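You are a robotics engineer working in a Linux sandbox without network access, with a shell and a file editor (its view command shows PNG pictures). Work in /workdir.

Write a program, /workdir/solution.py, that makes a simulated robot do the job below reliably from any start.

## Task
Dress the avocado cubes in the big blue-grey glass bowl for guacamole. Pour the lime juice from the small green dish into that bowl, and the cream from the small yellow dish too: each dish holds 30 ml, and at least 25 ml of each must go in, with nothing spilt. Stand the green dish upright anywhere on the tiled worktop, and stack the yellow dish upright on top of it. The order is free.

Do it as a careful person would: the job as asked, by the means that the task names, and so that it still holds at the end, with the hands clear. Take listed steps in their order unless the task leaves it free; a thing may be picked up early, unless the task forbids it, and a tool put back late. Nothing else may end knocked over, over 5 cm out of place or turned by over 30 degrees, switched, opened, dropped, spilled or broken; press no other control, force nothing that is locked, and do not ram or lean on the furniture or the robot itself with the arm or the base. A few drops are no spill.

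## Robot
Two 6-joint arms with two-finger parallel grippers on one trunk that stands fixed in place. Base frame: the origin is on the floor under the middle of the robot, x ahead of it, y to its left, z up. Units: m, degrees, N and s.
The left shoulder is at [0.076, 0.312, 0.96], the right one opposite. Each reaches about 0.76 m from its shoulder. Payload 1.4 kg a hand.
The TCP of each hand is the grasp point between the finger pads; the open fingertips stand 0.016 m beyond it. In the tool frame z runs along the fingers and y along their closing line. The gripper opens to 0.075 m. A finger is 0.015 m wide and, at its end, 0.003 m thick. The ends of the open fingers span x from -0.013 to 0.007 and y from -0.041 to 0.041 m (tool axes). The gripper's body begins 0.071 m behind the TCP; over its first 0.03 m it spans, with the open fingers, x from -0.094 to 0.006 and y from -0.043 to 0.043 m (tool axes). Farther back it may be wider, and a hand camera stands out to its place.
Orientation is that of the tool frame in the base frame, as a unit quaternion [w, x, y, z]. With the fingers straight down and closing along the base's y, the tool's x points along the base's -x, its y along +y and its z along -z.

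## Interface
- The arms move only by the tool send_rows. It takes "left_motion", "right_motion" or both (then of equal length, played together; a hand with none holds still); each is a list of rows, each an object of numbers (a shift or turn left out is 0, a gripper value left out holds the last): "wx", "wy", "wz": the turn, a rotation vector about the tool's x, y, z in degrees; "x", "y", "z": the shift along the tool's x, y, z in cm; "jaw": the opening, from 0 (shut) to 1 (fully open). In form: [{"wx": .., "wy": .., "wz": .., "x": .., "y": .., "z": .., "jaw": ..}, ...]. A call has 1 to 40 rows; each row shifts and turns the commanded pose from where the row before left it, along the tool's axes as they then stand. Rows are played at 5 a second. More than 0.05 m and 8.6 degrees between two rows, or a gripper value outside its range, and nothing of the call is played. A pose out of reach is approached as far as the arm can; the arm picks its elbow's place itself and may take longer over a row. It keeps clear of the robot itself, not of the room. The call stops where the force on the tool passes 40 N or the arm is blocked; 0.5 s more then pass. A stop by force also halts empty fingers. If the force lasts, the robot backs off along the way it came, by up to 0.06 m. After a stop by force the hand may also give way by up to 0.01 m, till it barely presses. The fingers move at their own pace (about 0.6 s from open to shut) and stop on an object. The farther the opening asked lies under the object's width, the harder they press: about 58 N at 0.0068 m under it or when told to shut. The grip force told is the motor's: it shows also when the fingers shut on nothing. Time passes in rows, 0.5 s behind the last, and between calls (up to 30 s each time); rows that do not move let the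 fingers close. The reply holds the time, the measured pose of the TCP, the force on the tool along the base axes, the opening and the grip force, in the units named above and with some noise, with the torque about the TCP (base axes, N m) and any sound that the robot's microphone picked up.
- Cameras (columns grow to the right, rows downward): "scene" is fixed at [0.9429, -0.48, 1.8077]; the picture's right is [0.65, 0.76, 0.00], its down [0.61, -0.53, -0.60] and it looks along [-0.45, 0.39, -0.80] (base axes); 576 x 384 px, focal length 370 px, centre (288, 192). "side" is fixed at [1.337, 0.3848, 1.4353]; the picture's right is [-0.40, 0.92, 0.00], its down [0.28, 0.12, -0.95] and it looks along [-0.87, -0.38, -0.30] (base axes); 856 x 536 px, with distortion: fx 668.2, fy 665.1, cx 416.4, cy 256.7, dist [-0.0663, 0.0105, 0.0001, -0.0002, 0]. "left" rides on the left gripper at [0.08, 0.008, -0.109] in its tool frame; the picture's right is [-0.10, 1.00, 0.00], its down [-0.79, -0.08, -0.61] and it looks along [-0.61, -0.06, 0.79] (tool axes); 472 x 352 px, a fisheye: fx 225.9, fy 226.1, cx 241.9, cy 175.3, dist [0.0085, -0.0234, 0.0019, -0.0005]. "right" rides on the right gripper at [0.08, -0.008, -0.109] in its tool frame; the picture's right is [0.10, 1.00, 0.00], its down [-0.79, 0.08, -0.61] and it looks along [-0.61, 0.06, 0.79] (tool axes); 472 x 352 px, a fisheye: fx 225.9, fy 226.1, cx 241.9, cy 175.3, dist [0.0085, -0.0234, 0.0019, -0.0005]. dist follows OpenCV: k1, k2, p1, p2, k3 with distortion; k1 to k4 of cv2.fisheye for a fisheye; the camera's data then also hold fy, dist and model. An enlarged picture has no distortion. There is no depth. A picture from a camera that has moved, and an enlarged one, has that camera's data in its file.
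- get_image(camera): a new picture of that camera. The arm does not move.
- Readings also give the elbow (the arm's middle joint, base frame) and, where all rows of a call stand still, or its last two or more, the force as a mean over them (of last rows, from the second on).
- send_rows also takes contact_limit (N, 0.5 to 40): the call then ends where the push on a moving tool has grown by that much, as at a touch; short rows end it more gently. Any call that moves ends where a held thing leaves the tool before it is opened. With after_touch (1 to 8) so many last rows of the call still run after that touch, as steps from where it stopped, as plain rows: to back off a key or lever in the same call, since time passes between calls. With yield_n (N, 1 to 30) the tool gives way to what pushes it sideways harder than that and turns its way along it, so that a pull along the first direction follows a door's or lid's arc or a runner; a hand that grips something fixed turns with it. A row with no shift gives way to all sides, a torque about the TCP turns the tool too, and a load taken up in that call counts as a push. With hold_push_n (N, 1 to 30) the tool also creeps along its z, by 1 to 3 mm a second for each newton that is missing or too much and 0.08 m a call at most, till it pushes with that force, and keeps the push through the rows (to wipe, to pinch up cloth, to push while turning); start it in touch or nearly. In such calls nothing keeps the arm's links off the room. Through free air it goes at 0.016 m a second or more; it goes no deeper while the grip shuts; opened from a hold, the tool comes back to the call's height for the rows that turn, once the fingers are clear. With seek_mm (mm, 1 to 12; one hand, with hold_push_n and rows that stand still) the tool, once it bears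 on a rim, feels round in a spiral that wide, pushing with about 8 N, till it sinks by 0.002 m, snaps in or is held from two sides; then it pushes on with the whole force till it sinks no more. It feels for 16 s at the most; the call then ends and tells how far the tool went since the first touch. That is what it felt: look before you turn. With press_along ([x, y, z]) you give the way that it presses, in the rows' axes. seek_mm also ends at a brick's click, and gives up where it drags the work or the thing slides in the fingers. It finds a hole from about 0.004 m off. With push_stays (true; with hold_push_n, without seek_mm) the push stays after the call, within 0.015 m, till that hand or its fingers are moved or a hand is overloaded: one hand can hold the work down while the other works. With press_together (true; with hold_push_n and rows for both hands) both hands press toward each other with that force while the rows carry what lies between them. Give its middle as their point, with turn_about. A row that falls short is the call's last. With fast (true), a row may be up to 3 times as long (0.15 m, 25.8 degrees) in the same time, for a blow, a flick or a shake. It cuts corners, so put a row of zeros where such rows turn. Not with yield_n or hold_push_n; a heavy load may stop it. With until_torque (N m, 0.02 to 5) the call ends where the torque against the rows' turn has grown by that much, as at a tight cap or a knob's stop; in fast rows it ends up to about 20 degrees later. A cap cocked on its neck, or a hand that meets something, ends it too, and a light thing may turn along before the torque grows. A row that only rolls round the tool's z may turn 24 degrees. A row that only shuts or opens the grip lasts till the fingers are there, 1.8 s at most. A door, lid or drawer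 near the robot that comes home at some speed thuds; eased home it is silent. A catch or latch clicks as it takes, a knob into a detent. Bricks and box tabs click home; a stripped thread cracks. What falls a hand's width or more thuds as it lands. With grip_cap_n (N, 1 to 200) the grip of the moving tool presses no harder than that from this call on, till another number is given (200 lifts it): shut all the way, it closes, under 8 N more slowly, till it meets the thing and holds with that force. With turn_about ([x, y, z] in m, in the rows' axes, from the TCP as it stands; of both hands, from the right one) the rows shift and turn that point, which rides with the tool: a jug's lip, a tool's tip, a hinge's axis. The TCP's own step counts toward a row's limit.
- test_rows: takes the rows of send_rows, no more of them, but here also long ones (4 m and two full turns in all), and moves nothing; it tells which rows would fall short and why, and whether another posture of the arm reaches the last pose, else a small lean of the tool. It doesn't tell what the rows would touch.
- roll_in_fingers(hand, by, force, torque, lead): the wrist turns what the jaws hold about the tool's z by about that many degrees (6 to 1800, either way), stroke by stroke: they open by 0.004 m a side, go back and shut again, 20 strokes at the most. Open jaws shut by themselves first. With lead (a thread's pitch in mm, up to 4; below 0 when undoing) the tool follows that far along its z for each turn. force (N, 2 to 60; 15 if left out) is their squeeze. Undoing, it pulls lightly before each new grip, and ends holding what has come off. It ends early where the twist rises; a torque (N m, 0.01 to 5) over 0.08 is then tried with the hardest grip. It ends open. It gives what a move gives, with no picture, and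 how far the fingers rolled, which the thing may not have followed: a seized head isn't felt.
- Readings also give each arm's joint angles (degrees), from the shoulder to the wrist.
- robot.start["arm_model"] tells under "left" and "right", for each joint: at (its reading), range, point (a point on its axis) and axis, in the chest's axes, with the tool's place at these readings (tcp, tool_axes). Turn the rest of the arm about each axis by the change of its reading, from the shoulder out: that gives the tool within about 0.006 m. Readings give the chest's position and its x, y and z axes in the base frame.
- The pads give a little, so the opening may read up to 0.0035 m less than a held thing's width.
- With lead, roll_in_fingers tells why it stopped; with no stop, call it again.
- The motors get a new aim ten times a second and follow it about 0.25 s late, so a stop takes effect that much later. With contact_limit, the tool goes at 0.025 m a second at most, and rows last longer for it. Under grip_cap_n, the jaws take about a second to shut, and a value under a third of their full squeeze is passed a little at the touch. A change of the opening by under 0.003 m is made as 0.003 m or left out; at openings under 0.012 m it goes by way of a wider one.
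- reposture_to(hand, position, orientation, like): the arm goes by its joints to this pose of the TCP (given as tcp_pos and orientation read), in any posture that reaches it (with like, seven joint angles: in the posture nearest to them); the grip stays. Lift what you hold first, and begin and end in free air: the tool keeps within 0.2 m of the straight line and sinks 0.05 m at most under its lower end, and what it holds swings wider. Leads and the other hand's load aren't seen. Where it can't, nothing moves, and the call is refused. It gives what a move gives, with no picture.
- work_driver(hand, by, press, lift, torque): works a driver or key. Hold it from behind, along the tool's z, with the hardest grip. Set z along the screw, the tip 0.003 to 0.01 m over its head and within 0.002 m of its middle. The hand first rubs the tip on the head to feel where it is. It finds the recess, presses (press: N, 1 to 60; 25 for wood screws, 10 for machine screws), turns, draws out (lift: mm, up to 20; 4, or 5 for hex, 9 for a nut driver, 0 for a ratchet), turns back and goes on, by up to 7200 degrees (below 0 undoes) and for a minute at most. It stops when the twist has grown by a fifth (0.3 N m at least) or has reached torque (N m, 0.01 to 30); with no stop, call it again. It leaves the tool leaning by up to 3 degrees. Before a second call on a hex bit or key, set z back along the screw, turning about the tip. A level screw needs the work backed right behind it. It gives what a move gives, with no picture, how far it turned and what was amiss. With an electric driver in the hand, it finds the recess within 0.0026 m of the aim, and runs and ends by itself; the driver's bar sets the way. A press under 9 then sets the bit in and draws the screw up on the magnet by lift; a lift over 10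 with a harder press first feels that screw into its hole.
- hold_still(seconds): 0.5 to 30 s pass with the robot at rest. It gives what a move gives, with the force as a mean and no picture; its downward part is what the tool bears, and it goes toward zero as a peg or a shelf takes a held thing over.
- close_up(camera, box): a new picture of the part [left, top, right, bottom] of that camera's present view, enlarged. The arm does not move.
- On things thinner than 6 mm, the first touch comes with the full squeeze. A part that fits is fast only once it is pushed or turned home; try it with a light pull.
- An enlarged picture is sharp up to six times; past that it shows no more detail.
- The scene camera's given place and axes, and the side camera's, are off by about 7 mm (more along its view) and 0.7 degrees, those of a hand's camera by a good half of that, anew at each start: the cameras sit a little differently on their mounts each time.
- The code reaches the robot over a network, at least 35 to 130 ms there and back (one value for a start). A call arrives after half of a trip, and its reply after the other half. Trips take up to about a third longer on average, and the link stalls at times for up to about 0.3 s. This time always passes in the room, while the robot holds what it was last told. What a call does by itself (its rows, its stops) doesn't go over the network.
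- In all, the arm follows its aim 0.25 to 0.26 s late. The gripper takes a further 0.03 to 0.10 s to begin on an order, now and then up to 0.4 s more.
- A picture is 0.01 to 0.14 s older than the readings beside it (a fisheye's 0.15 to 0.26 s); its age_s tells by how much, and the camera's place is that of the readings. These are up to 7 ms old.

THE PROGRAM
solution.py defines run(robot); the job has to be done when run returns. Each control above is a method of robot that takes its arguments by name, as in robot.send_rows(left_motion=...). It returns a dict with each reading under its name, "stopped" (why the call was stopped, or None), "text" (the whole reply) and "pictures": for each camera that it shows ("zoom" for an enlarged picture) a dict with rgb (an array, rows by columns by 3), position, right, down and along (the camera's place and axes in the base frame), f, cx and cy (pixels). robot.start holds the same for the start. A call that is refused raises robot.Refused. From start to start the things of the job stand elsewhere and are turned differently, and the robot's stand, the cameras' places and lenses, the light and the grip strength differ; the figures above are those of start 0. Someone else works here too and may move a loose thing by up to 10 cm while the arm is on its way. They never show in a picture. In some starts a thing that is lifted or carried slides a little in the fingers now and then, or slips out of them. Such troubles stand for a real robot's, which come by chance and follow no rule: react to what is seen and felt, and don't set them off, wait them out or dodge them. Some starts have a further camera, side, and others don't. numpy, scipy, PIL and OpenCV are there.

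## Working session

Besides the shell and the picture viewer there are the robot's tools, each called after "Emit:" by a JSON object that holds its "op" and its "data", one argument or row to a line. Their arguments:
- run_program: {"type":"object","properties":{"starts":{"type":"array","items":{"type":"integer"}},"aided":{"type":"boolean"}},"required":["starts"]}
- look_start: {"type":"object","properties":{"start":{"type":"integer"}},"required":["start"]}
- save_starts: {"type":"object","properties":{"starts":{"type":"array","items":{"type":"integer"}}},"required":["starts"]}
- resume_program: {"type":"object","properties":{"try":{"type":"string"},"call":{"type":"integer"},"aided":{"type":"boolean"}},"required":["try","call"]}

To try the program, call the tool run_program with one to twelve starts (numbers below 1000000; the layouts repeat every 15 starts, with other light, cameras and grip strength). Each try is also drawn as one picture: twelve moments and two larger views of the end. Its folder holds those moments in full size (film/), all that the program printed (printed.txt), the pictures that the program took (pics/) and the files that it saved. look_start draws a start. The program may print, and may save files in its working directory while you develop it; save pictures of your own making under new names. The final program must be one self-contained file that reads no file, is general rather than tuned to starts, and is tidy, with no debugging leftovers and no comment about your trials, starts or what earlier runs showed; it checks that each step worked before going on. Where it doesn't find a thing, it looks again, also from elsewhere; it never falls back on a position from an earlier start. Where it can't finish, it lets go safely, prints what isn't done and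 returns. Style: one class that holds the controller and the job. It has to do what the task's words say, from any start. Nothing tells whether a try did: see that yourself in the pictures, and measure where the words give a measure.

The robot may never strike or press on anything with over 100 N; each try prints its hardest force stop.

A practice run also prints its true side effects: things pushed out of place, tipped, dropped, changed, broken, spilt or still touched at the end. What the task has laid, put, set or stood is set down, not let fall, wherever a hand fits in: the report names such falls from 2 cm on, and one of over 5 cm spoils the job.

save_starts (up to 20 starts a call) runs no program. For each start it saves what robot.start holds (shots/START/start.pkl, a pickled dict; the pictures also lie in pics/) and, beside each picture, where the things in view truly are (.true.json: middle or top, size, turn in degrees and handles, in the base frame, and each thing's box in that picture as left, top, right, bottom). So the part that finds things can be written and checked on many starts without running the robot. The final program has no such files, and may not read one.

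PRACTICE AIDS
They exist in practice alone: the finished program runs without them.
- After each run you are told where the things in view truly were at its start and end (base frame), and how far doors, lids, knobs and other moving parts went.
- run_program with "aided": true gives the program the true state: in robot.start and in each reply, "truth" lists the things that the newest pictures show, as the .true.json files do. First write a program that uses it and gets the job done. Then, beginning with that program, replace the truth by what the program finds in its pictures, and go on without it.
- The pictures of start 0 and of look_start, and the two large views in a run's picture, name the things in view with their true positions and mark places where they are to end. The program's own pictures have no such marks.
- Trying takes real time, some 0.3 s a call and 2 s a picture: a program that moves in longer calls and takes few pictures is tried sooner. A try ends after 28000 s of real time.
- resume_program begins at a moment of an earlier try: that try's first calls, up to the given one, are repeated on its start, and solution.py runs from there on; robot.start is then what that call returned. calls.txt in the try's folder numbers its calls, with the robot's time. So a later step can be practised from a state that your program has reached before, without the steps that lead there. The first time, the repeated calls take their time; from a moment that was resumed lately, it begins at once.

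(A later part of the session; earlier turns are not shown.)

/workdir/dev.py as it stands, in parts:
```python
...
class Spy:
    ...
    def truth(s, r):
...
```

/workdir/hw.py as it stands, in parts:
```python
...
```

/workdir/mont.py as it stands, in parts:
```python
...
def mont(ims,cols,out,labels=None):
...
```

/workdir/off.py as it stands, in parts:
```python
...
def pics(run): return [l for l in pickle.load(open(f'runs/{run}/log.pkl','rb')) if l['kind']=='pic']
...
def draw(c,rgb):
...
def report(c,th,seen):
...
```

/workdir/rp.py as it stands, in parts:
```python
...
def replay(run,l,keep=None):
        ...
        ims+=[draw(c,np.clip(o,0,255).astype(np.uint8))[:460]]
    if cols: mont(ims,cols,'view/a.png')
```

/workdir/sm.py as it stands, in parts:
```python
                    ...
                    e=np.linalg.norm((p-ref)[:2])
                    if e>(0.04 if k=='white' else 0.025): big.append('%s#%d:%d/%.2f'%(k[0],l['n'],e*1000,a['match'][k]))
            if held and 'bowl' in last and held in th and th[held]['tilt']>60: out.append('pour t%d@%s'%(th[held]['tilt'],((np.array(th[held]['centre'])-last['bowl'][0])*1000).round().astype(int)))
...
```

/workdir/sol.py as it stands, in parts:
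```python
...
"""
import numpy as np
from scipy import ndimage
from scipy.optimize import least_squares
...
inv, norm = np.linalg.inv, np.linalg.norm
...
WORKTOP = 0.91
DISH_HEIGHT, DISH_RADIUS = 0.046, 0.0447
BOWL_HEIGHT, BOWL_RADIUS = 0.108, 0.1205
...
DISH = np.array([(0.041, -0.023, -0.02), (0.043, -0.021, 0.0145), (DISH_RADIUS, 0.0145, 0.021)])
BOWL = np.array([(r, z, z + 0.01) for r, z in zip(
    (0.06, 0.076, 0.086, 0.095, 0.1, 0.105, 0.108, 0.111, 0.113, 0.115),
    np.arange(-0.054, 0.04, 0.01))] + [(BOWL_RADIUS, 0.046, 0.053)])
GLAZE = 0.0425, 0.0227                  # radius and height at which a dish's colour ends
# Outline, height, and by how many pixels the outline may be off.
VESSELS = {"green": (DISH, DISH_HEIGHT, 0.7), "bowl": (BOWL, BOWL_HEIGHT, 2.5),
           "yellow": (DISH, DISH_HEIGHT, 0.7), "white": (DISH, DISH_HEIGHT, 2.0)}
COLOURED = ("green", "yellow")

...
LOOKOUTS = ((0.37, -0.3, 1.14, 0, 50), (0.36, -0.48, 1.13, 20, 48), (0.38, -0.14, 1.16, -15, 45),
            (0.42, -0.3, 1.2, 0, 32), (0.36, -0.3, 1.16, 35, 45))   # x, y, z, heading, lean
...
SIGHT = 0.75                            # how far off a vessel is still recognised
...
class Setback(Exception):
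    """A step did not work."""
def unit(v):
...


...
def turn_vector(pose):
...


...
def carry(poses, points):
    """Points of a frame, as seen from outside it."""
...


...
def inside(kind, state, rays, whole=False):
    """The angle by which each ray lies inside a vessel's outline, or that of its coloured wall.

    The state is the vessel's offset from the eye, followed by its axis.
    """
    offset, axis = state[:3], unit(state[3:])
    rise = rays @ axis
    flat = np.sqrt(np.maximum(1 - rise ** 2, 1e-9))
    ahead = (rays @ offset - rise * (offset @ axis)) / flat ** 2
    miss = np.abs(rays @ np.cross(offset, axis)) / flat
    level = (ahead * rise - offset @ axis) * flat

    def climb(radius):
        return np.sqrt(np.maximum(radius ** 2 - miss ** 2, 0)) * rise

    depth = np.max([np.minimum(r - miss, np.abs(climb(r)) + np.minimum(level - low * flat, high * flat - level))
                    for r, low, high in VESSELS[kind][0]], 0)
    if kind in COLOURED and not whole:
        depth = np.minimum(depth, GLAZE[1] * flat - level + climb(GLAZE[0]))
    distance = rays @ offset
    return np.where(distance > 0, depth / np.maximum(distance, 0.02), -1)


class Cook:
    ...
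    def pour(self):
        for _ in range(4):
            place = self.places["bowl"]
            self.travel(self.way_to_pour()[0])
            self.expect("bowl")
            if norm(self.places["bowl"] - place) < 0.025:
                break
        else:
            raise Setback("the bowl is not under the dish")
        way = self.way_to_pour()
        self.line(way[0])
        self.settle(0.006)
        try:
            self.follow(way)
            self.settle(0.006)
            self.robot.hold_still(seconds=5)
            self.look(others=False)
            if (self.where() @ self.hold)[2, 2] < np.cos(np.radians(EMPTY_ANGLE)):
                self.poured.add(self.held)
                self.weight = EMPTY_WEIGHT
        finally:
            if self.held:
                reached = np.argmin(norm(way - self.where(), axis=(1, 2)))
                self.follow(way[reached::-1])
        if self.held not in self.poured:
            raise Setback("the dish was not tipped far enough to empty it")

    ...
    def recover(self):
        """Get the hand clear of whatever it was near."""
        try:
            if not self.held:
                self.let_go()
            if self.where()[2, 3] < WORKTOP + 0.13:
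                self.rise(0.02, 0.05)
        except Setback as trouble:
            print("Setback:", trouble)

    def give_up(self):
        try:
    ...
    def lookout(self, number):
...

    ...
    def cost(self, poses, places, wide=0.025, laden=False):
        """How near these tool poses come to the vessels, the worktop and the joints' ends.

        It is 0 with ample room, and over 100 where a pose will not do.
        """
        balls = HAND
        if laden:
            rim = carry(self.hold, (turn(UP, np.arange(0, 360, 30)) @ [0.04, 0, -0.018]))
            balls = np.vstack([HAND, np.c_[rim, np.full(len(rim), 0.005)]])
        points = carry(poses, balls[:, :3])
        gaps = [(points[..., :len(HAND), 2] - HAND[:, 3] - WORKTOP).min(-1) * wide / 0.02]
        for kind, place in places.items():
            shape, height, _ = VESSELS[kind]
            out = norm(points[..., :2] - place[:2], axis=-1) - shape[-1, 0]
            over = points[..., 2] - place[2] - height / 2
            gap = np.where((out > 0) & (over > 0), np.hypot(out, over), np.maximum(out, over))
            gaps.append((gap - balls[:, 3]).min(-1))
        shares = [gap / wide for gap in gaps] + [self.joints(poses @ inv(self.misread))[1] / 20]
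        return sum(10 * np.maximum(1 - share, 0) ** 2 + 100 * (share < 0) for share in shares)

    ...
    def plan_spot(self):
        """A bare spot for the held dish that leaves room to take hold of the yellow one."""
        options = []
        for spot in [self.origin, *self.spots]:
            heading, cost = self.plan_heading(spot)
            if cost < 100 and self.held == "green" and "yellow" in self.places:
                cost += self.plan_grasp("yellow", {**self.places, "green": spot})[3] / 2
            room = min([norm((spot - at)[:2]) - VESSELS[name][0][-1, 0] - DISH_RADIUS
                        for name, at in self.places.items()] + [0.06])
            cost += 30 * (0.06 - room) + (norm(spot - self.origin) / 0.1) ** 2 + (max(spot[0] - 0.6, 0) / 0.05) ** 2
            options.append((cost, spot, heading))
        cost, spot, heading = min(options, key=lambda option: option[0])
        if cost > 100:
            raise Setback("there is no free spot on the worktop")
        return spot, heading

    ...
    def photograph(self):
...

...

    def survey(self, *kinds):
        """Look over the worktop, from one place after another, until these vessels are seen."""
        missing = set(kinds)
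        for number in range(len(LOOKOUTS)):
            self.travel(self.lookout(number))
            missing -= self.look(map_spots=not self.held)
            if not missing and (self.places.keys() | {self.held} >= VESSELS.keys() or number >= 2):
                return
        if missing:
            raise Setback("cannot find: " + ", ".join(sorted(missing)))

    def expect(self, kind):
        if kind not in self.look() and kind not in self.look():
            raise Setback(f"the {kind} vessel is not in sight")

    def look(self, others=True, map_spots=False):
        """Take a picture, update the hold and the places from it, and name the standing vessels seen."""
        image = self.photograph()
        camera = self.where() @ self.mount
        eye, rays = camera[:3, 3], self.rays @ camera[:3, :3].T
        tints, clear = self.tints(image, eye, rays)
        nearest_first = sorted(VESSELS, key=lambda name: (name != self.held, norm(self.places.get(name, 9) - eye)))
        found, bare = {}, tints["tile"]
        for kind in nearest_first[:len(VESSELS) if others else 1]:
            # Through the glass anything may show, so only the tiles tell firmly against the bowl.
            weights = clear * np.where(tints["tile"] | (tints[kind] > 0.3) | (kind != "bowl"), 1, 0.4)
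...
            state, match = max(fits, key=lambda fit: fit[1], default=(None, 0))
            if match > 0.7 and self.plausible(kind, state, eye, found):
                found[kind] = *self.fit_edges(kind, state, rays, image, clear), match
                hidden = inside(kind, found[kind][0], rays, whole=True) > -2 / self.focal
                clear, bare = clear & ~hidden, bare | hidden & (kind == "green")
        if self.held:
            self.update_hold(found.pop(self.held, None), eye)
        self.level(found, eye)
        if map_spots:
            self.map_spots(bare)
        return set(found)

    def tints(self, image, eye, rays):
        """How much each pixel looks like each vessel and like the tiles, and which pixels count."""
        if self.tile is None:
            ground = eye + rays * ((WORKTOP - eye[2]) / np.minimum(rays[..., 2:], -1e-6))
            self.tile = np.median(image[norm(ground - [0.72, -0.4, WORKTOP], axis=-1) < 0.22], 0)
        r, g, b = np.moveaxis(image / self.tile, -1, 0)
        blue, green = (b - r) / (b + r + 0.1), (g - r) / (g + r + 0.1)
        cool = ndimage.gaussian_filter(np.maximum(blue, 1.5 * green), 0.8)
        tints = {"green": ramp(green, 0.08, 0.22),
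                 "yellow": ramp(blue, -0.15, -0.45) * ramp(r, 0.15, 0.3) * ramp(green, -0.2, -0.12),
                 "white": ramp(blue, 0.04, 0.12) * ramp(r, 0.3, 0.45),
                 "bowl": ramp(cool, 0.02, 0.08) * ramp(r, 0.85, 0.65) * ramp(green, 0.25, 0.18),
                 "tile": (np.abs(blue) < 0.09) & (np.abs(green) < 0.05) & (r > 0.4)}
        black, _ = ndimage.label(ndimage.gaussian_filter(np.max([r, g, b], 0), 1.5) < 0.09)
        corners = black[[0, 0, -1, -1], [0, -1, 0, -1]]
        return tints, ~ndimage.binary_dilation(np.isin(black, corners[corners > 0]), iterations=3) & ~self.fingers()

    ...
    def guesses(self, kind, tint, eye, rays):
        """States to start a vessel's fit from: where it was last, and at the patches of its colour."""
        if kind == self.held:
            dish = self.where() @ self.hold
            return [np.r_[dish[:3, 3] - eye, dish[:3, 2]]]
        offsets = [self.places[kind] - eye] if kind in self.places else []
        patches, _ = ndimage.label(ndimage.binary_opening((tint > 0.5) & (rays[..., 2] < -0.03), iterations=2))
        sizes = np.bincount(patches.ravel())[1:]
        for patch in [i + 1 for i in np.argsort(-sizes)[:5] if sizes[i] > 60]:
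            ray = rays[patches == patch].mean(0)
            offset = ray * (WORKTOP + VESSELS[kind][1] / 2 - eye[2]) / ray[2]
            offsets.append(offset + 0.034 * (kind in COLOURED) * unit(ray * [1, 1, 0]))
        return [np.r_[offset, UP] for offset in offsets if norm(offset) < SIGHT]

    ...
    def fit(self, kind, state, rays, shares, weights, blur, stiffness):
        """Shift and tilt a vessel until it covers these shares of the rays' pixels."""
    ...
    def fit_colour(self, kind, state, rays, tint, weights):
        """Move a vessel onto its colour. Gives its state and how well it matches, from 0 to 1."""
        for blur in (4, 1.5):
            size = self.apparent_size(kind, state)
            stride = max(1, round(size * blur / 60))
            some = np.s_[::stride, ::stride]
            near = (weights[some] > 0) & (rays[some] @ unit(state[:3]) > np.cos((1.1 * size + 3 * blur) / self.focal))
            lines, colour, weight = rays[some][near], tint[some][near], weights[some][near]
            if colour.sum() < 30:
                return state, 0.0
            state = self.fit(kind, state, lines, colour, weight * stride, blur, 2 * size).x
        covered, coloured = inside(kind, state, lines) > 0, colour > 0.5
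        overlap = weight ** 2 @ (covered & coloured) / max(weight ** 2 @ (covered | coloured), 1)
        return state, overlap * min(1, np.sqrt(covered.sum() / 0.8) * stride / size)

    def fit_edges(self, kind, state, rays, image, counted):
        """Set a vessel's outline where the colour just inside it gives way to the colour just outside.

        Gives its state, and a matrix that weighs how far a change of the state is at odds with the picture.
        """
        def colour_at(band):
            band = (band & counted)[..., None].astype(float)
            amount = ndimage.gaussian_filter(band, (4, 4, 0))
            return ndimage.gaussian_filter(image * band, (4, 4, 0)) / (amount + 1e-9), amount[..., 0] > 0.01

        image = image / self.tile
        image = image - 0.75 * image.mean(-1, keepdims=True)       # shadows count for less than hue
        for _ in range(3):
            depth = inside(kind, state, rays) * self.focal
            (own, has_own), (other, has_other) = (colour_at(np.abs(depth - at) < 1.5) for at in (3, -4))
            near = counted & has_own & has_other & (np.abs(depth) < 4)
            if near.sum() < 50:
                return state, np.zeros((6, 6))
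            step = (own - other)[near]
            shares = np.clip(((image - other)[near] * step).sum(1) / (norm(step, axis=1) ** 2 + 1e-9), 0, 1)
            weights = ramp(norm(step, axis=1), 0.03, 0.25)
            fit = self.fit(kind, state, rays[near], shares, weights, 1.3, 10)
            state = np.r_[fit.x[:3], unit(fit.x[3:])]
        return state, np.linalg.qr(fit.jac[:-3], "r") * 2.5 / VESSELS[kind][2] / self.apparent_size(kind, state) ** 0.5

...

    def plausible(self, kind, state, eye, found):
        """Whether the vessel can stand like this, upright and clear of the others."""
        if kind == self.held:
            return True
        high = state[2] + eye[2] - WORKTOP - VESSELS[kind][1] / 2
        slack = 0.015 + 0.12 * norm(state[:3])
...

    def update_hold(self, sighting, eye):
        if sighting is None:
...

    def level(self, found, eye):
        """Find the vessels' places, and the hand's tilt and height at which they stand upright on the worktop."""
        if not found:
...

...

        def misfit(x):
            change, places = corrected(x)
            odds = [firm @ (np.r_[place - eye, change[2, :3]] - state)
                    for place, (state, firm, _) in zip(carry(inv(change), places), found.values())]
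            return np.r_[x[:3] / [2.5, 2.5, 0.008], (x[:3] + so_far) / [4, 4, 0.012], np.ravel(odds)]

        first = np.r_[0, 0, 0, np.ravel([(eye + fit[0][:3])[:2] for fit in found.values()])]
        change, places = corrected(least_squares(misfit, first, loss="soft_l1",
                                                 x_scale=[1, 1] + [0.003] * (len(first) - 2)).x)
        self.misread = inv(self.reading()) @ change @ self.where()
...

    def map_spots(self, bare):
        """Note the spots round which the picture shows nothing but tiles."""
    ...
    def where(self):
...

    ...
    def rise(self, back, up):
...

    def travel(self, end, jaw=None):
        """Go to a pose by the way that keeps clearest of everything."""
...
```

Emit:
{"op": "run_program", "data": {
  "starts": [14],
  "aided": true
}}

```text
start 14: the program ran to its end; ended at 285 s after 152 calls; force stops 0; side effects: herb dish is still touched; picture: runs/014_start14/film.png
truly, at the start (base frame, m): dish of lime juice middle [0.6, -0.23, 0.933], turned 90.0 degrees; blue glass mixing bowl middle [0.543, -0.031, 0.964], turned 90.0 degrees; tiled worktop top [0.88, -0.23, 0.91], turned 90.0 degrees; dish of chopped cilantro middle [0.581, -0.351, 0.933], turned 172.0 degrees; scored avocado cube middle [0.42, 0.396, 0.955], turned 12.0 degrees; scored avocado cube middle [0.421, 0.366, 0.956], turned 12.0 degrees; scored avocado cube middle [0.443, 0.401, 0.953], turned 12.0 degrees; part-spooned avocado half middle [0.443, 0.387, 0.954], turned 12.0 degrees; scored avocado cube middle [0.411, 0.328, 0.954], turned 2.0 degrees; scored avocado cube middle [0.442, 0.369, 0.955], turned 12.0 degrees; scored avocado cube middle [0.459, 0.448, 0.952], turned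 -5.0 degrees; steel tablespoon middle [0.395, -0.047, 0.918], turned -84.0 degrees; scored avocado cube middle [0.462, 0.47, 0.95], turned -5.0 degrees; scored avocado cube middle [0.407, 0.297, 0.955], turned 2.0 degrees; scored avocado cube middle [0.437, 0.328, 0.952], turned 2.0 degrees; avocado cube middle [0.53, -0.085, 0.923], turned 87.0 degrees
truly, at the end (base frame, m): dish of lime juice middle [0.641, -0.221, 0.933], turned 109.0 degrees; blue glass mixing bowl middle [0.543, -0.031, 0.964], turned 90.0 degrees; tiled worktop top [0.88, -0.23, 0.91], turned 90.0 degrees; dish of chopped cilantro middle [0.488, -0.223, 1.193], turned -167.0 degrees; scored avocado cube middle [0.42, 0.396, 0.955], turned 12.0 degrees; scored avocado cube middle [0.421, 0.366, 0.956], turned 12.0 degrees; scored avocado cube middle [0.443, 0.401, 0.953], turned 12.0 degrees; part-spooned avocado half middle [0.443, 0.387, 0.954], turned 12.0 degrees; scored avocado cube middle [0.411, 0.328, 0.954], turned 2.0 degrees; scored avocado cube middle [0.442, 0.369, 0.955], turned 12.0 degrees; scored avocado cube middle [0.459, 0.448, 0.952], turned -5.0 degrees; scored avocado cube middle [0.462, 0.47, 0.95], turned -5.0 degrees; scored avocado cube middle [0.407, 0.297, 0.955], turned 2.0 degrees; scored avocado cube middle [0.437, 0.328, 0.952], turned 2.0 degrees; scored avocado cube middle [0.481, 0.445, 0.952], turned -5.0 degrees; part-spooned avocado half middle [0.433, 0.313, 0.953], turned 2.0 degrees
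Setback: the bowl vessel is not in sight
Setback: cannot find: bowl, green
Setback: cannot find: bowl, green
Setback: cannot find: bowl, green
Setback: cannot find: bowl, green
Setback: cannot find: bowl, green
Setback: there is no free spot on the worktop
Not done: pouring the yellow dish, stacking the yellow dish on the green one
```

```bash
cd /workdir && python sm.py 014; python hw.py 014; grep -B3 "left the tool" runs/014_start14/trace.txt | cut -c1-200
```

```text
014_start14 | MOVED:g#19[4 0 1], pour t108@[21 -2 93], g lean 54>52, down z0.935 t2, END [-153   -2  260] at [ 0.641 -0.221] | BIG b#72:93/0.89 w#72:404/0.71
start14 g R 54.9 0s:w7.9 1s:[54 d23 f12 y4.0] 17s:w7.3 24s:[52 d22 f10 y4.4]
```

```bash
cd /workdir && sed -n '15,85p' runs/014_start14/trace.txt | cut -c1-210; python rp.py 014_start14 2 -72 -75 -77 -80
```

```text
#19 t27.2 pick/grip n5 at [ 0.568 -0.26   0.95 ] err [3. 1. 2.] w 0.0083  
#20 t29.4 pick/rise/line n8 at [ 0.546 -0.264  0.992] err [  2.  -1. -16.] w 0.0079 g [0.582, -0.236, 0.972] t4  
#22   LOOK pick/level y[-20.   5.   0.] 0.95 w[ 0.639 -0.471  0.933] 0.72 mis [ 3.   4.  -4.3] [ 18. -12.   1.] HOLD [16.1 37.   7.7] lean 53.8 roll 4.0 e[-19.   4.   1.]
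   PLAN pour room 5 [  47.   36.   86.  -37.  155. -113.] tilt 110 [-0.011 -0.028  0.122] cost 0.5
#23 t36.5 pour/travel n20 at [ 0.559 -0.093  1.103] err [-0. -1.  2.] w 0.0079 g [0.545, -0.052, 1.089] t6  
#25   LOOK pour/level b[ 5. -1.  0.] 0.91 mis [ 1.6  3.8 -2.3] [17. -6.  1.] HOLD [16.3 37.6  9. ] lean 54.7 roll 4.0 e[-10.  -3.   2.]
   PLAN pour room 13 [  40.   24.  120.  -72.  111. -105.] tilt 110 [-0.002 -0.022  0.122] cost 1.1
#26 t40.5 pour/line n4 at [ 0.572 -0.083  1.105] err [-1.  0.  3.] w 0.0079 g [0.552, -0.048, 1.087] t4  
#27 t46.8 pour n28 at [ 0.522 -0.041  1.122] err [-0. -1.  5.] w 0.0073 g [0.564, -0.033, 1.058] t108  
#30   LOOK pour/level mis [ 1.6  3.8 -2.3] [17. -6.  1.] HOLD [16.1 38.2 10.9] lean 52.0 roll 4.4 e[-16. -21.  33.]
#31 t60.3 pour n28 at [ 0.572 -0.083  1.104] err [-0. -0.  2.] w 0.0073 g [0.553, -0.047, 1.086] t6  
   PLAN plan_spot [[0.625, -0.225, 0.933], -25] 0.2s
#32 t64.8 stand_on_worktop/travel n18 at [ 0.577 -0.261  1.026] err [-3.  3.  7.] w 0.0073 g [0.606, -0.225, 1.006] t2  
#34   LOOK stand_on_worktop/level y[-19.   1.   0.] 0.97 w[ 0.642 -0.477  0.933] 0.76 mis [ 2.2  4.6 -3. ] [20. -9.  1.] HOLD [16.  38.1 11.4] lean 51.8 roll 4.0 e[-16.  -1.   0.]
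#35 t70.2 stand_on_worktop/line n9 at [ 0.608 -0.262  0.969] err [-5.  1. -1.] w 0.0073 g [0.636, -0.222, 0.952] t2  
#36 t71.2 stand_on_worktop/settle n2 at [ 0.614 -0.262  0.973] err [1. 1. 3.] w 0.0073 g [0.642, -0.222, 0.956] t3  
#37 t72.3 stand_on_worktop/settle n2 at [ 0.613 -0.262  0.972] err [1. 0. 3.] w 0.0073 g [0.641, -0.223, 0.956] t3  
#39   LOOK stand_on_worktop/level y[-15.  -3.   0.] 0.95 mis [ 2.4  3.5 -3.5] [ 19. -10.   3.] HOLD [15.9 38.1 11.7] lean 51.9 roll 4.3 e[-12.  -4.  -1.]
#40 t77.5 stand_on_worktop/set_down/line n9 at [ 0.614 -0.263  0.953] err [ 1. -0.  5.] w 0.0073 g [0.639, -0.222, 0.937] t2  
#41 t78.4 stand_on_worktop/set_down n1 at [ 0.613 -0.262  0.95 ] err [ 1. -0.  2.] w 0.0073 g [0.638, -0.221, 0.934] t2  
#42 t79.2 stand_on_worktop/set_down n1 at [ 0.613 -0.262  0.949] err [1. 0. 1.] w 0.0073 g [0.638, -0.221, 0.934] t2  
#43 t80.0 stand_on_worktop/set_down n1 at [ 0.613 -0.262  0.949] err [1. 0. 1.] w 0.0073 g [0.638, -0.221, 0.934] t2  
#44 t81.3 stand_on_worktop/set_down/line n3 at [ 0.614 -0.262  0.949] err [2. 0. 5.] w 0.0073 g [0.64, -0.221, 0.935] t2  
#45 t82.2 stand_on_worktop/set_down/let_go n1 at [ 0.614 -0.262  0.95 ] err [0. 1. 1.] w 0.0073  
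#46 t84.0 stand_on_worktop/set_down/let_go/grip n5 at [ 0.614 -0.261  0.95 ] err [0. 1. 1.] w 0.0334  
#47 t86.2 stand_on_worktop/set_down/rise/line n8 at [ 0.584 -0.264  0.998] err [  0.   0. -12.] w 0.0334  
#48 t88.9 survey/travel n10 at [ 0.371 -0.299  1.137] err [ 1.  1. -3.] w 0.0334  
#50   LOOK survey/level y[ -9. -11.   0.] 0.94 g[ -6. -12.   0.] 0.94 b[-1. -5.  0.] 0.90 w[ 0.657 -0.489  0.933] 0.81 mis [ 0.6  4.2 -1.2] [19. -3.  1.] 
#51 t93.8 survey/travel n3 at [ 0.369 -0.298  1.14 ] err [-0.  2. -0.] w 0.0334  
#53   LOOK survey/level y[-10. -12.   0.] 0.94 b[-0. -4.  0.] 0.91 g[ -6. -12.   0.] 0.94 w[ 0.656 -0.488  0.933] 0.82 mis [ 0.6  4.5 -1.1] [18. -3. -1.] 
   PLAN plan_grasp [-1.0, 0.0, 54.5, 0.007] 0.0s
#54 t100.3 pick/travel n10 at [ 0.533 -0.402  1.008] err [-5.  0. -1.] w 0.0334  
#56   LOOK pick/level y[-13.  -3.   0.] 0.97 w[-13.  -5.   0.] 0.75 g[-8. -5.  0.] 0.94 mis [-0.6  4.4  0.6] [21.  2.  1.] 
   PLAN plan_grasp [-1.0, 0.0, 54.5, 0.007] 0.0s
#57 t105.2 pick/home_in/line n6 at [ 0.554 -0.394  0.98 ] err [-3. -1.  1.] w 0.0334  
#58 t106.2 pick/home_in/settle n2 at [ 0.556 -0.394  0.978] err [-2. -1. -2.] w 0.0334  
#60   LOOK pick/home_in/level y[-13.  -3.   0.] 0.97 g[-8. -4.  0.] 0.96 mis [-0.3  4.3  0.1] [21.  1.  1.] 
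#61 t110.5 pick/home_in/line n6 at [ 0.571 -0.394  0.954] err [ 1. -1.  5.] w 0.0334  
#62 t111.5 pick/home_in/settle n2 at [ 0.572 -0.393  0.952] err [ 1. -1.  3.] w 0.0334  
#63 t112.5 pick/home_in/settle n2 at [ 0.571 -0.393  0.949] err [ 1. -0.  1.] w 0.0334  
#65   LOOK pick/home_in/level y[-15.  -3.   0.] 0.97 g[-15. -13.   0.] 0.99 mis [-0.1  4.6 -0.1] [21. -0.  1.] 
#66 t116.5 pick/grip n5 at [ 0.57  -0.393  0.949] err [ 1. -0.  0.] w 0.0085  
#67 t118.7 pick/rise/line n8 at [ 0.551 -0.388  0.991] err [  1.   1. -18.] w 0.0079 y [0.562, -0.346, 0.971] t2  
#69   LOOK pick/level w[-22.  -2.   0.] 0.73 g[-12.  -3.   0.] 0.97 mis [-0.5  5.5  0.4] [24.  1.  0.] HOLD [17.  38.9  8.7] lean 54.9 roll 2.8 e[-17.  -1.  -0.]
   PLAN pour room 16 [  48.   31.   85.  -13.  158. -102.] tilt 110 [-0.028 -0.038  0.122] cost 1.6
#70 t127.0 pour/travel n23 at [ 0.542 -0.105  1.105] err [ 0. -3.  2.] w 0.007 y [0.534, -0.072, 1.089] t6  
#72   LOOK pour/level b[-84. -41.   0.] 0.89 w[ 0.484 -0.105  0.933] 0.71 mis [-0.9  4.5  1. ] [127.  -1.  61.] HOLD [16.  39.  11.6] lean 51.6 roll 3.6 e[ -16.    1. -121.]
   PLAN pour room 17 [  55.    4.  129.  -50.  153. -101.] tilt 99 [-0.038 -0.045  0.122] cost 14.3
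#73 t133.1 pour/travel n11 at [ 0.444 -0.152  1.101] err [ 1. -1. -2.] w 0.007 y [0.447, -0.116, 1.201] t2  
#75   LOOK pour/level mis [-0.9  4.5  1. ] [127.  -1.  61.] HOLD [15.8 38.9 11.6] lean 51.1 roll 3.8 e[ -23.   -2. -119.]
#77   LOOK pour/level mis [-0.9  4.5  1. ] [127.  -1.  61.] HOLD [15.7 38.9 11.7] lean 51.2 roll 3.8 e[ -23.   -2. -119.]
   PLAN recover None 0.0s
#78 t141.7 survey/travel n12 at [ 0.369 -0.299  1.107] err [ 0.  2. -3.] w 0.007 y [0.394, -0.262, 1.21] t2  
#80   LOOK survey/level mis [-0.9  4.5  1. ] [127.  -1.  61.] HOLD [15.8 39.2 12. ] lean 51.7 roll 3.6 e[ -26.    3. -120.]
#81 t147.4 survey/travel n14 at [ 0.419 -0.542  1.114] err [ 31. -32.  12.] w 0.007 y [0.414, -0.465, 1.213] t18  
#83   LOOK survey/level mis [-0.9  4.5  1. ] [127.  -1.  61.] HOLD [15.6 39.1 12. ] lean 51.3 roll 3.6 e[  -5.  -44. -126.]
#84 t155.1 survey/travel n22 at [ 0.408 -0.118  1.124] err [13. 11. -6.] w 0.0067 y [0.433, -0.108, 1.229] t10  
#86   LOOK survey/level mis [-0.9  4.5  1. ] [127.  -1.  61.] HOLD [14.6 39.8 13.9] lean 48.2 roll 2.5 e[ -10.   31. -117.]
#87 t160.5 survey/travel n12 at [ 0.436 -0.3    1.14 ] err [  0.   0. -27.] w 0.0066 y [0.457, -0.261, 1.24] t11  
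#89   LOOK survey/level mis [-0.9  4.5  1. ] [127.  -1.  61.] HOLD [14.  40.  15.9] lean 45.0 roll 2.3 e[ -16.    2. -119.]
#90 t165.7 survey/travel n8 at [ 0.455 -0.314  1.156] err [50. -6. 27.] w 0.0065 y [0.432, -0.249, 1.248] t22  
#92   LOOK survey/level mis [-0.9  4.5  1. ] [127.  -1.  61.] HOLD [13.2 40.  16.7] lean 41.0 roll 2.3 e[   9.  -31. -120.]
   PLAN recover None 0.0s
#93 t170.9 survey/travel n8 at [ 0.433 -0.303  1.128] err [36. -2. 24.] w 0.0065 y [0.46, -0.263, 1.227] t11  
#95   LOOK survey/level mis [-0.9  4.5  1. ] [127.  -1.  61.] HOLD [13.4 40.1 16.9] lean 41.8 roll 2.5 e[ -23.    1. -119.]
#96 t177.0 survey/travel n13 at [ 0.441 -0.543  1.107] err [ 41. -32.   7.] w 0.0065 y [0.447, -0.454, 1.194] t21  
#98   LOOK survey/level mis [-0.9  4.5  1. ] [127.  -1.  61.] HOLD [13.4 40.  16.8] lean 41.2 roll 2.6 e[ -12.  -56. -118.]
#99 t184.3 survey/travel n21 at [ 0.433 -0.108  1.106] err [ 23.  14. -20.] w 0.0056 y [0.469, -0.107, 1.207] t17  
#101   LOOK survey/level mis [-0.9  4.5  1. ] [127.  -1.  61.] HOLD [12.6 40.5 19.5] lean 36.6 roll 1.7 e[ -18.   40. -113.]
#102 t189.9 survey/travel n12 at [ 0.451 -0.3    1.1  ] err [  3.   1. -61.] w 0.0056 y [0.487, -0.258, 1.195] t12  
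#104   LOOK survey/level mis [-0.9  4.5  1. ] [127.  -1.  61.] HOLD [12.5 40.5 19.7] lean 36.2 roll 2.3 e[ -30.   -1. -116.]
-72 pour b[-84. -41.   0.] a[1.6 0.7] r-3 0.89 | w a[5.3 1.3] r0 0.71 | y a[-3.6 -1.3] r-10 0.97 | mis [-0.9  4.5  1. ] [127.  -1.  61.]
-75 pour y a[-1.1  0. ] r-47 0.95 | mis [-0.9  4.5  1. ] [127.  -1.  61.]
-77 pour y a[-1.   0.1] r-47 0.95 | mis [-0.9  4.5  1. ] [127.  -1.  61.]
-80 survey y a[ 1. -0.] r-51 0.98 | mis [-0.9  4.5  1. ] [127.  -1.  61.]
```

```bash
cd /workdir && cat > fw.py <<'EOF'
from rp import *
ims=[]
for a in sys.argv[2:]:
    run,n=a.split(':'); l={l['n']:l for l in pics(run)}[int(n)]; c=replay(run,l)
    try: seen=c.look()
    except Setback as e: print(a,e); ims.append(cv2.resize(l['pic']['rgb'],None,fx=2,fy=2)[:420]); continue
    print(a,l['tag'],report(c,truth(l,int(run.split('start')[1])),seen),*[(c.found[k][0][:3].round(3),c.places[k].round(3)) for k in ['white'] if k in seen])
    ims.append(draw(c,l['pic']['rgb'])[:420])
mont([cv2.resize(i,None,fx=0.66,fy=0.66,interpolation=cv2.INTER_AREA) for i in ims],int(sys.argv[1]),'view/a.png')
EOF
python fw.py 3 014_start14:72 013_start2:35 013_start3:57 013_start3:73 013_start4:39 013_start4:62 013_start10:58 013_start10:70 013_start12:57 013_start14:87 013_start14:104 013_start9:88
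```

```text
014_start14:72 pour b[-84. -41.   0.] a[1.6 0.7] r-3 0.89 | w a[5.3 1.3] r0 0.71 | y a[-3.6 -1.3] r-10 0.97 | mis [-0.9  4.5  1. ] [127.  -1.  61.] (array([ 0.037,  0.06 , -0.039]), array([ 0.484, -0.105,  0.933]))
013_start2:35 pour b[2. 7. 0.] a[0.3 0.9] r5 0.89 | w a[ 15.8 -15.9] r0 0.73 | g a[1.3 1.3] r-0 0.96 | mis [-1.5 -1.   1.7] [-3.  6. -0.] (array([-0.132,  0.549, -0.244]), array([0.335, 0.184, 0.933]))
013_start3:57 pick g[17.  5.  0.] a[0.  1.1] r23 0.93 | y[15.  2.  0.] a[ 0.5 -0.2] r10 0.98 | w[ 87. -55.   0.] a[ 8.2 -5.9] r233 0.72 | mis [ 0.1 -3.9 -0.2] [-13.  -0.   1.] (array([ 0.36 , -0.256, -0.115]), array([ 0.747, -0.625,  0.933]))
013_start3:73 pick g[42. 44.  0.] a[2.4 7.8] r38 0.94 | w[ 36. 313.   0.] a[ -1.7 -12.1] r25 0.81 | y a[ 3.3 -3.6] r10 0.96 | mis [-4.9 -6.   5.8] [-23.  18.  -2.] (array([ 0.176,  0.137, -0.093]), array([ 0.696, -0.257,  0.933]))
013_start4:39 stand_on_worktop y[25.  7.  0.] a[-0.5 -0.3] r5 0.99 | b[21. 19.  0.] a[-0.2  0.3] r-5 0.92 | w[-198.  204.    0.] a[9.9 0.1] r-259 0.73 | g a[-0.4  0.2] r1 0.96 | mis [-1.2 -5.1  1.5] [-0.  5. 14.] (array([ 0.03 ,  0.028, -0.017]), array([ 0.462, -0.216,  0.933]))
013_start4:62 pick/home_in y[0. 2. 0.] a[ 0.9 -0. ] r-1 0.98 | w[ -81. -402.    0.] a[-1.1  1. ] r284 0.80 | mis [-1.1 -0.7  1.5] [ 1.  4. -2.] (array([ 0.044, -0.486, -0.032]), array([ 0.579, -0.822,  0.933]))
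013_start10:58 pick y[ -7. -10.   0.] a[ 0.2 -0. ] r-11 0.98 | w[-32. 253.   0.] a[  8.1 -13.6] r193 0.85 | mis [ 1.8  2.9 -2.1] [14. -7.  1.] (array([ 0.276,  0.255, -0.14 ]), array([ 0.628, -0.217,  0.933]))
013_start10:70 pick w[148. 442.   0.] a[ 7.9 -8.9] r339 0.82 | y a[0.3 2.3] r-8 0.98 | mis [-0.6 -2.1  1.2] [-4.  3.  2.] (array([ 0.327,  0.388, -0.114]), array([ 0.808, -0.028,  0.933]))
013_start12:57 pick y[ 3. -4.  0.] a[ 0.4 -0.1] r0 0.98 | w[-25. 236.   0.] a[  5.7 -11.8] r41 0.88 | mis [ 0.3 -0.8 -0.4] [ 1. -1.  2.] (array([ 0.187,  0.11 , -0.116]), array([ 0.635, -0.334,  0.933]))
013_start14:87 survey b[23. -8.  0.] a[2.4 4.7] r-15 0.85 | w a[-1.7  3.1] r0 0.97 | mis [ 2.2  2.8 -1.3] [10. -8. -2.] (array([ 0.244, -0.086, -0.297]), array([ 0.597, -0.377,  0.933]))
013_start14:104 survey b[20. -9.  0.] a[3.  4.3] r-12 0.86 | w a[-1.8  4.6] r0 0.98 | mis [ 2.1  3.1 -1.1] [11. -8. -1.] (array([ 0.246, -0.085, -0.294]), array([ 0.593, -0.377,  0.933]))
013_start9:88 stack/home_in g[13. -2.  0.] a[ 1.8 -1.1] r5 0.90 | w[ 93. -79.   0.] a[ 9.2 -9.3] r190 0.72 | y a[ 0.1 -0. ] r3 0.98 | mis [ 1.  -2.5 -0.6] [-8. -3.  1.] (array([ 0.327, -0.318, -0.156]), array([ 0.753, -0.649,  0.933]))
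```

View /workdir/view/a.png

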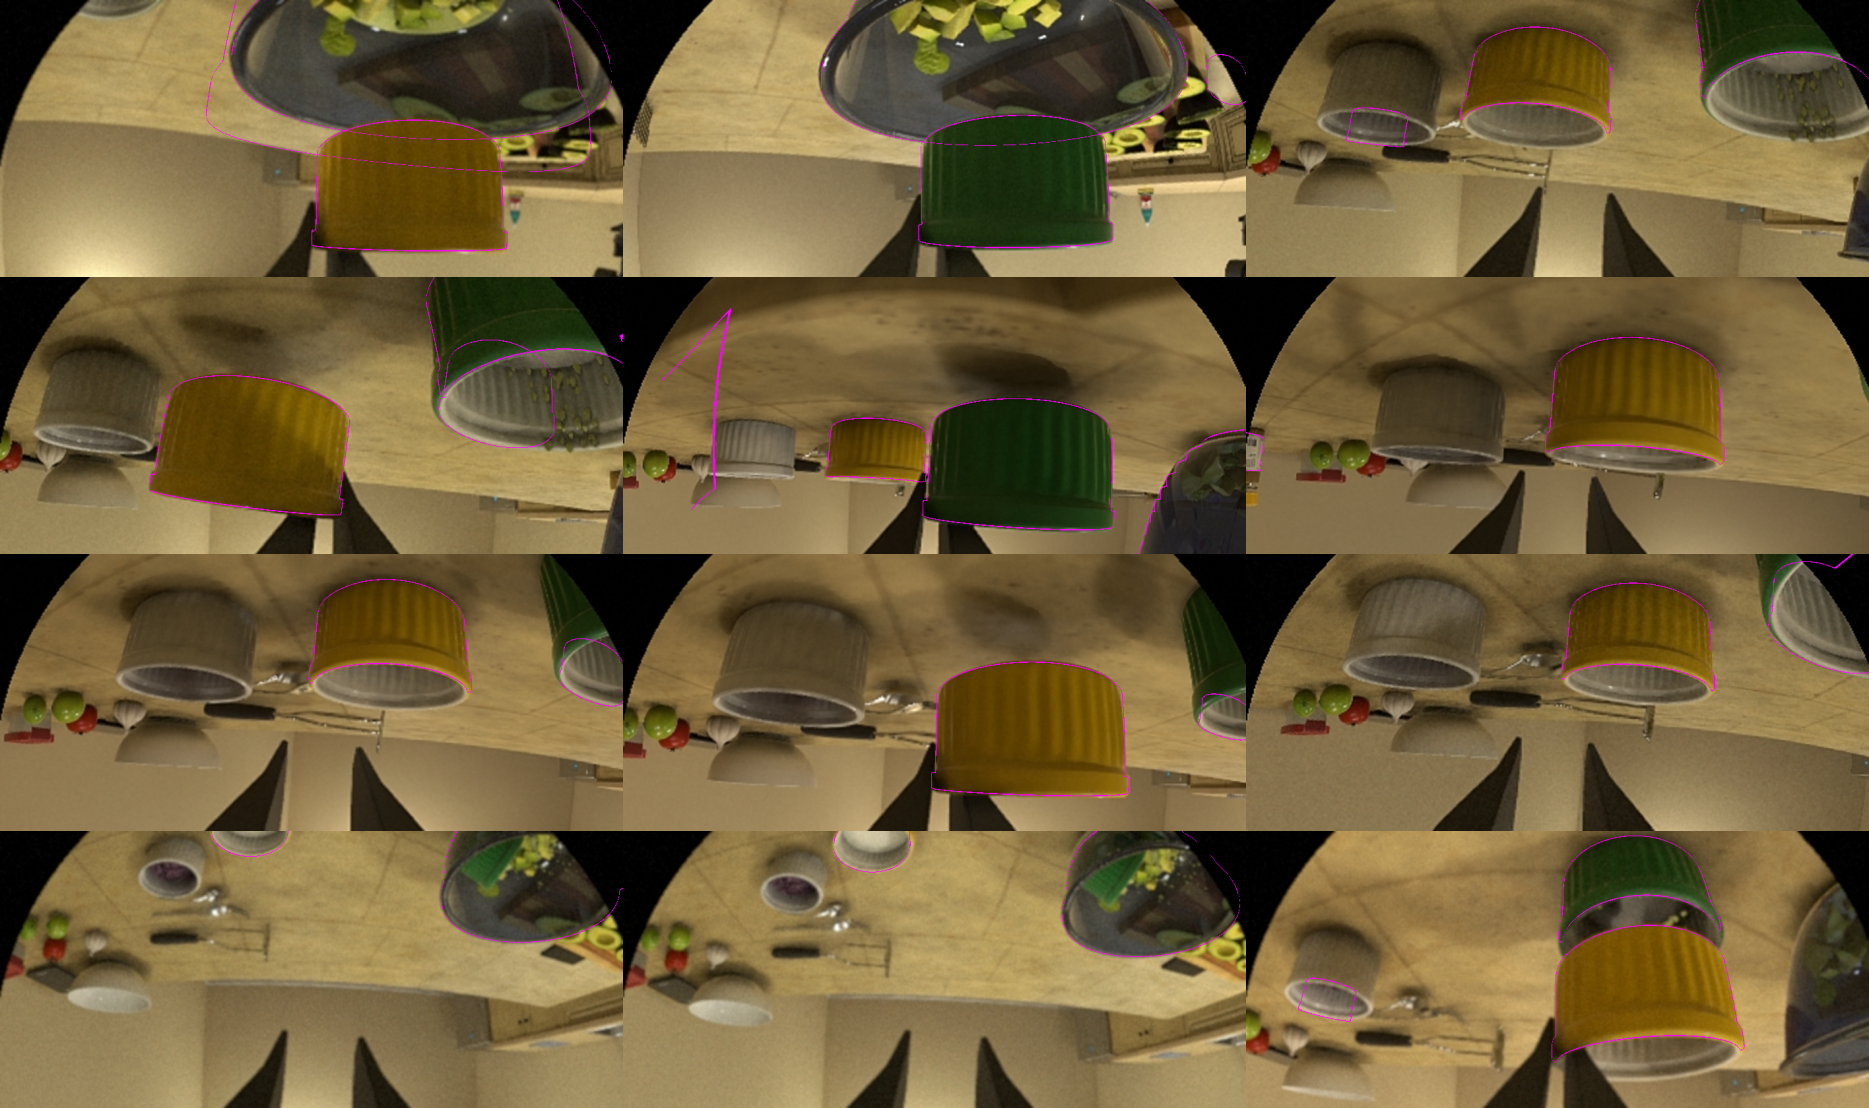

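```bash
cd /workdir && python - <<'EOF'
s=open('sol.py').read()
def rep(a,b):
    global s
    assert s.count(a)==1,(a,s.count(a)); s=s.replace(a,b)
rep('''# Outline, height, and by how many pixels the outline may be off.
VESSELS = {"green": (DISH, DISH_HEIGHT, 0.7), "bowl": (BOWL, BOWL_HEIGHT, 2.5),
           "yellow": (DISH, DISH_HEIGHT, 0.7), "white": (DISH, DISH_HEIGHT, 2.0)}
''','''# Doubt: by how many pixels the outline may be off. Least: the area that has to show, in radii squared.
Vessel = namedtuple("Vessel", "shape height radius doubt least")
VESSELS = {"green": Vessel(DISH, DISH_HEIGHT, DISH_RADIUS, 0.7, 0.8),
           "bowl": Vessel(BOWL, BOWL_HEIGHT, BOWL_RADIUS, 2.5, 0.8),
           "yellow": Vessel(DISH, DISH_HEIGHT, DISH_RADIUS, 0.7, 0.8),
           "white": Vessel(DISH, DISH_HEIGHT, DISH_RADIUS, 5.0, 2.0)}
''')
rep("import numpy as np\n","from collections import namedtuple\n\nimport numpy as np\n")
rep("in VESSELS[kind][0]], 0)","in VESSELS[kind].shape], 0)")
rep('''            shape, height, _ = VESSELS[kind]
            out = norm(points[..., :2] - place[:2], axis=-1) - shape[-1, 0]
            over = points[..., 2] - place[2] - height / 2
''','''            out = norm(points[..., :2] - place[:2], axis=-1) - VESSELS[kind].radius
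            over = points[..., 2] - place[2] - VESSELS[kind].height / 2
''')
rep("VESSELS[name][0][-1, 0]","VESSELS[name].radius")
rep('''        shape, height, _ = VESSELS[kind]
        return self.focal * np.arcsin(min(np.hypot(shape[-1, 0], height / 2) / norm(state[:3]), 0.9))''','''        radius = np.hypot(VESSELS[kind].radius, VESSELS[kind].height / 2)
        return self.focal * np.arcsin(min(radius / norm(state[:3]), 0.9))''')
s=s.replace("VESSELS[kind][1]","VESSELS[kind].height").replace("VESSELS[kind][2]","VESSELS[kind].doubt")
rep("np.sqrt(covered.sum() / 0.8)","np.sqrt(covered.sum() / VESSELS[kind].least)")
a=s.index("    def survey("); b=s.index("    def tints(")
s=s[:a]+'''    def survey(self, *kinds):
        """Look over the worktop, from one place after another, until these vessels are seen."""
        missing = set(kinds)
        for number in range(len(LOOKOUTS)):
            self.travel(self.lookout(number))
            missing -= self.look(VESSELS, map_spots=not self.held)
            if not missing and (self.places.keys() | {self.held} >= VESSELS.keys() or number >= 2):
                return
        if missing:
            raise Setback("cannot find: " + ", ".join(sorted(missing)))

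    def expect(self, kind):
        if kind not in self.look() and kind not in self.look():
            raise Setback(f"the {kind} vessel is not in sight")

    def look(self, kinds=("green", "bowl", "yellow"), map_spots=False):
        """Take a picture, update the hold and the places from it, and name the standing vessels seen."""
        image = self.photograph()
        camera = self.where() @ self.mount
        eye, rays = camera[:3, 3], self.rays @ camera[:3, :3].T
        tints, clear = self.tints(image, eye, rays)
        found, bare = {}, tints["tile"]
        for kind in sorted(kinds, key=lambda name: (name != self.held, name == "white",
                                                    norm(self.places.get(name, 9) - eye))):
            # Through the glass anything may show, so only the tiles tell firmly against the bowl.
            weights = clear * np.where(tints["tile"] | (tints[kind] > 0.3) | (kind != "bowl"), 1, 0.4)
            fits = [self.fit_colour(kind, guess, rays, tints[kind], weights)
                    for guess in self.guesses(kind, tints[kind] * clear, eye, rays)]
            fits = [fit for fit in fits if fit[1] > 0.7 and self.plausible(kind, fit[0], eye)]
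            if not fits:
                continue
            rough, match = max(fits, key=lambda fit: fit[1])
            state, firmness = self.fit_edges(kind, rough, rays, image, clear)
            if self.plausible(kind, state, eye):
                found[kind] = state, firmness, match
                hidden = inside(kind, state, rays, whole=True) > -2 / self.focal
                clear, bare = clear & ~hidden, bare | hidden & (kind == "green")
        if self.held:
            self.update_hold(found.pop(self.held, None), eye)
        self.level(found, eye)
        if map_spots:
            self.map_spots(bare)
        return set(found)

'''+s[b:]
a=s.index("    def plausible("); b=s.index("    def update_hold(")
s=s[:a]+'''    def plausible(self, kind, state, eye):
        """Whether a vessel can be like this: in the fingers, or upright at the height of the worktop."""
        place, distance = eye + state[:3], norm(state[:3])
        if kind == self.held:
            return norm(place - self.where()[:3, 3]) < 0.07
        if kind == "white" and any(norm((place - at)[:2]) < VESSELS[name].radius + 0.025
                                   for name, at in self.places.items() if name != kind):
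            return False
        high, slack = place[2] - WORKTOP - VESSELS[kind].height / 2, 0.015 + 0.12 * distance
        return (0.07 < distance < SIGHT and unit(state[3:])[2] > 0.975
                and -slack < high < slack + DISH_HEIGHT * (kind == "yellow"))

'''+s[b:]
rep('''            odds = [firm @ (np.r_[place - eye, change[2, :3]] - state)
                    for place, (state, firm, _) in zip(carry(inv(change), places), found.values())]
''','''            odds = np.array([firmness @ (np.r_[place - eye, change[2, :3]] - state)
                             for place, (state, firmness, _) in zip(carry(inv(change), places), found.values())])
            odds /= (1 + (odds ** 2).sum(1, keepdims=True) / 4) ** 0.3
''')
rep('''least_squares(misfit, first, loss="soft_l1",
                                                 x_scale=[1, 1] + [0.003] * (len(first) - 2)).x)''','''least_squares(misfit, first, x_scale=[1, 1] + [0.003] * (len(first) - 2)).x)''')
rep("self.look(others=False)","self.look([self.held])")
rep('''                self.rise(0.02, 0.05)
        except Setback as trouble:
            print("Setback:", trouble)
''','''                self.rise(0.02, 0.05)
        except Setback as trouble:
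            print("Setback:", trouble)
        self.misread = np.eye(4)
''')
open('sol.py','w').write(s)
EOF
cat > all.py <<'EOF'
# replay every picture of the runs (chained places/misread) and list big errors
from rp import *
import glob
from multiprocessing import Pool
def one(run):
    i=int(run.split('start')[1]); c=None; out=[]; E=[]; M=[]
    for l in pics(run):
        if 'calib' in l['tag'] or l['n']>int(sys.argv[1]): continue
        prev=c; c=replay(run,l,prev); th=truth(l,i); th.setdefault('white',th['bowl']+[0.117,-0.439,-0.031])
        old=set(l['after']['places'])-{'white'} if 'after' in l else set()
        tilt=(c.where()@c.hold)[2,2]
        try: seen=c.look([c.held]) if c.held and tilt<0.5 else c.look(VESSELS) if 'survey' in l['tag'] else c.look()
        except Setback as e: out.append('#%d %s'%(l['n'],e)); continue
        live={k for t in l['truth'] or [] for k,n in (('green','lime'),('yellow','cilantro'),('bowl','bowl')) if n in t['name']}|{'white'}
        for k in seen&live:
            e=norm((c.places[k]-th[k])[:2]); E.append(e)
            if e>(0.035 if k=='white' else 0.022): out.append('%s#%d:%d/%.2f'%(k[0],l['n'],e*1000,c.found[k][2]))
        for k in old-seen: out.append('lost %s#%d'%(k[0],l['n']))
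        if 'survey' in l['tag'] and 'white' not in seen: out.append('nowhite#%d'%l['n'])
        M.append(norm(turn_vector(c.misread)))
    return '%s median %.1f maxmis %.1f %s'%(run,np.median(E)*1000,max(M),' '.join(out))
for r in Pool(2).map(one,[d[5:] for p in sys.argv[2:] for d in sorted(glob.glob('runs/'+p))],1): print(r)
EOF
export OMP_NUM_THREADS=1 OPENBLAS_NUM_THREADS=1; time python all.py 200 '013_start[2-9]' '013_start1[0-3]'; python all.py 72 014*
```

```text
013_start2 median 11.5 maxmis 4.2 b#32:22/0.94 y#62:22/0.96
013_start3 median 18.0 maxmis 3.8 b#7:23/0.88 b#10:22/0.92 b#14:24/0.94 b#18:25/0.92 b#22:25/0.91 b#37:23/0.92 b#40:25/0.93 b#51:22/0.91 y#54:22/0.96 b#54:23/0.91 g#73:24/0.94 b#76:24/0.88 nowhite#91 b#94:24/0.92 nowhite#94 b#112:23/0.91
013_start4 median 8.7 maxmis 2.4 
013_start5 median 7.0 maxmis 2.5 lost y#98
013_start7 median 14.4 maxmis 2.3 y#7:22/0.87 b#11:30/0.74 y#27:25/0.85 b#31:25/0.80 y#72:23/0.95 y#75:23/0.95 b#92:27/0.91
013_start9 median 7.8 maxmis 2.3 y#7:23/0.95 w#7:36/0.86 y#50:23/0.96 w#50:38/0.84 y#53:25/0.95 w#53:40/0.85
013_start10 median 10.3 maxmis 5.0 
013_start11 median 5.5 maxmis 2.7 
013_start12 median 6.0 maxmis 1.7 
013_start13 median 6.2 maxmis 3.0 
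014_start14 median 14.2 maxmis 6.0 
real	2m27.475s
user	4m37.589s
sys	0m2.847s
```

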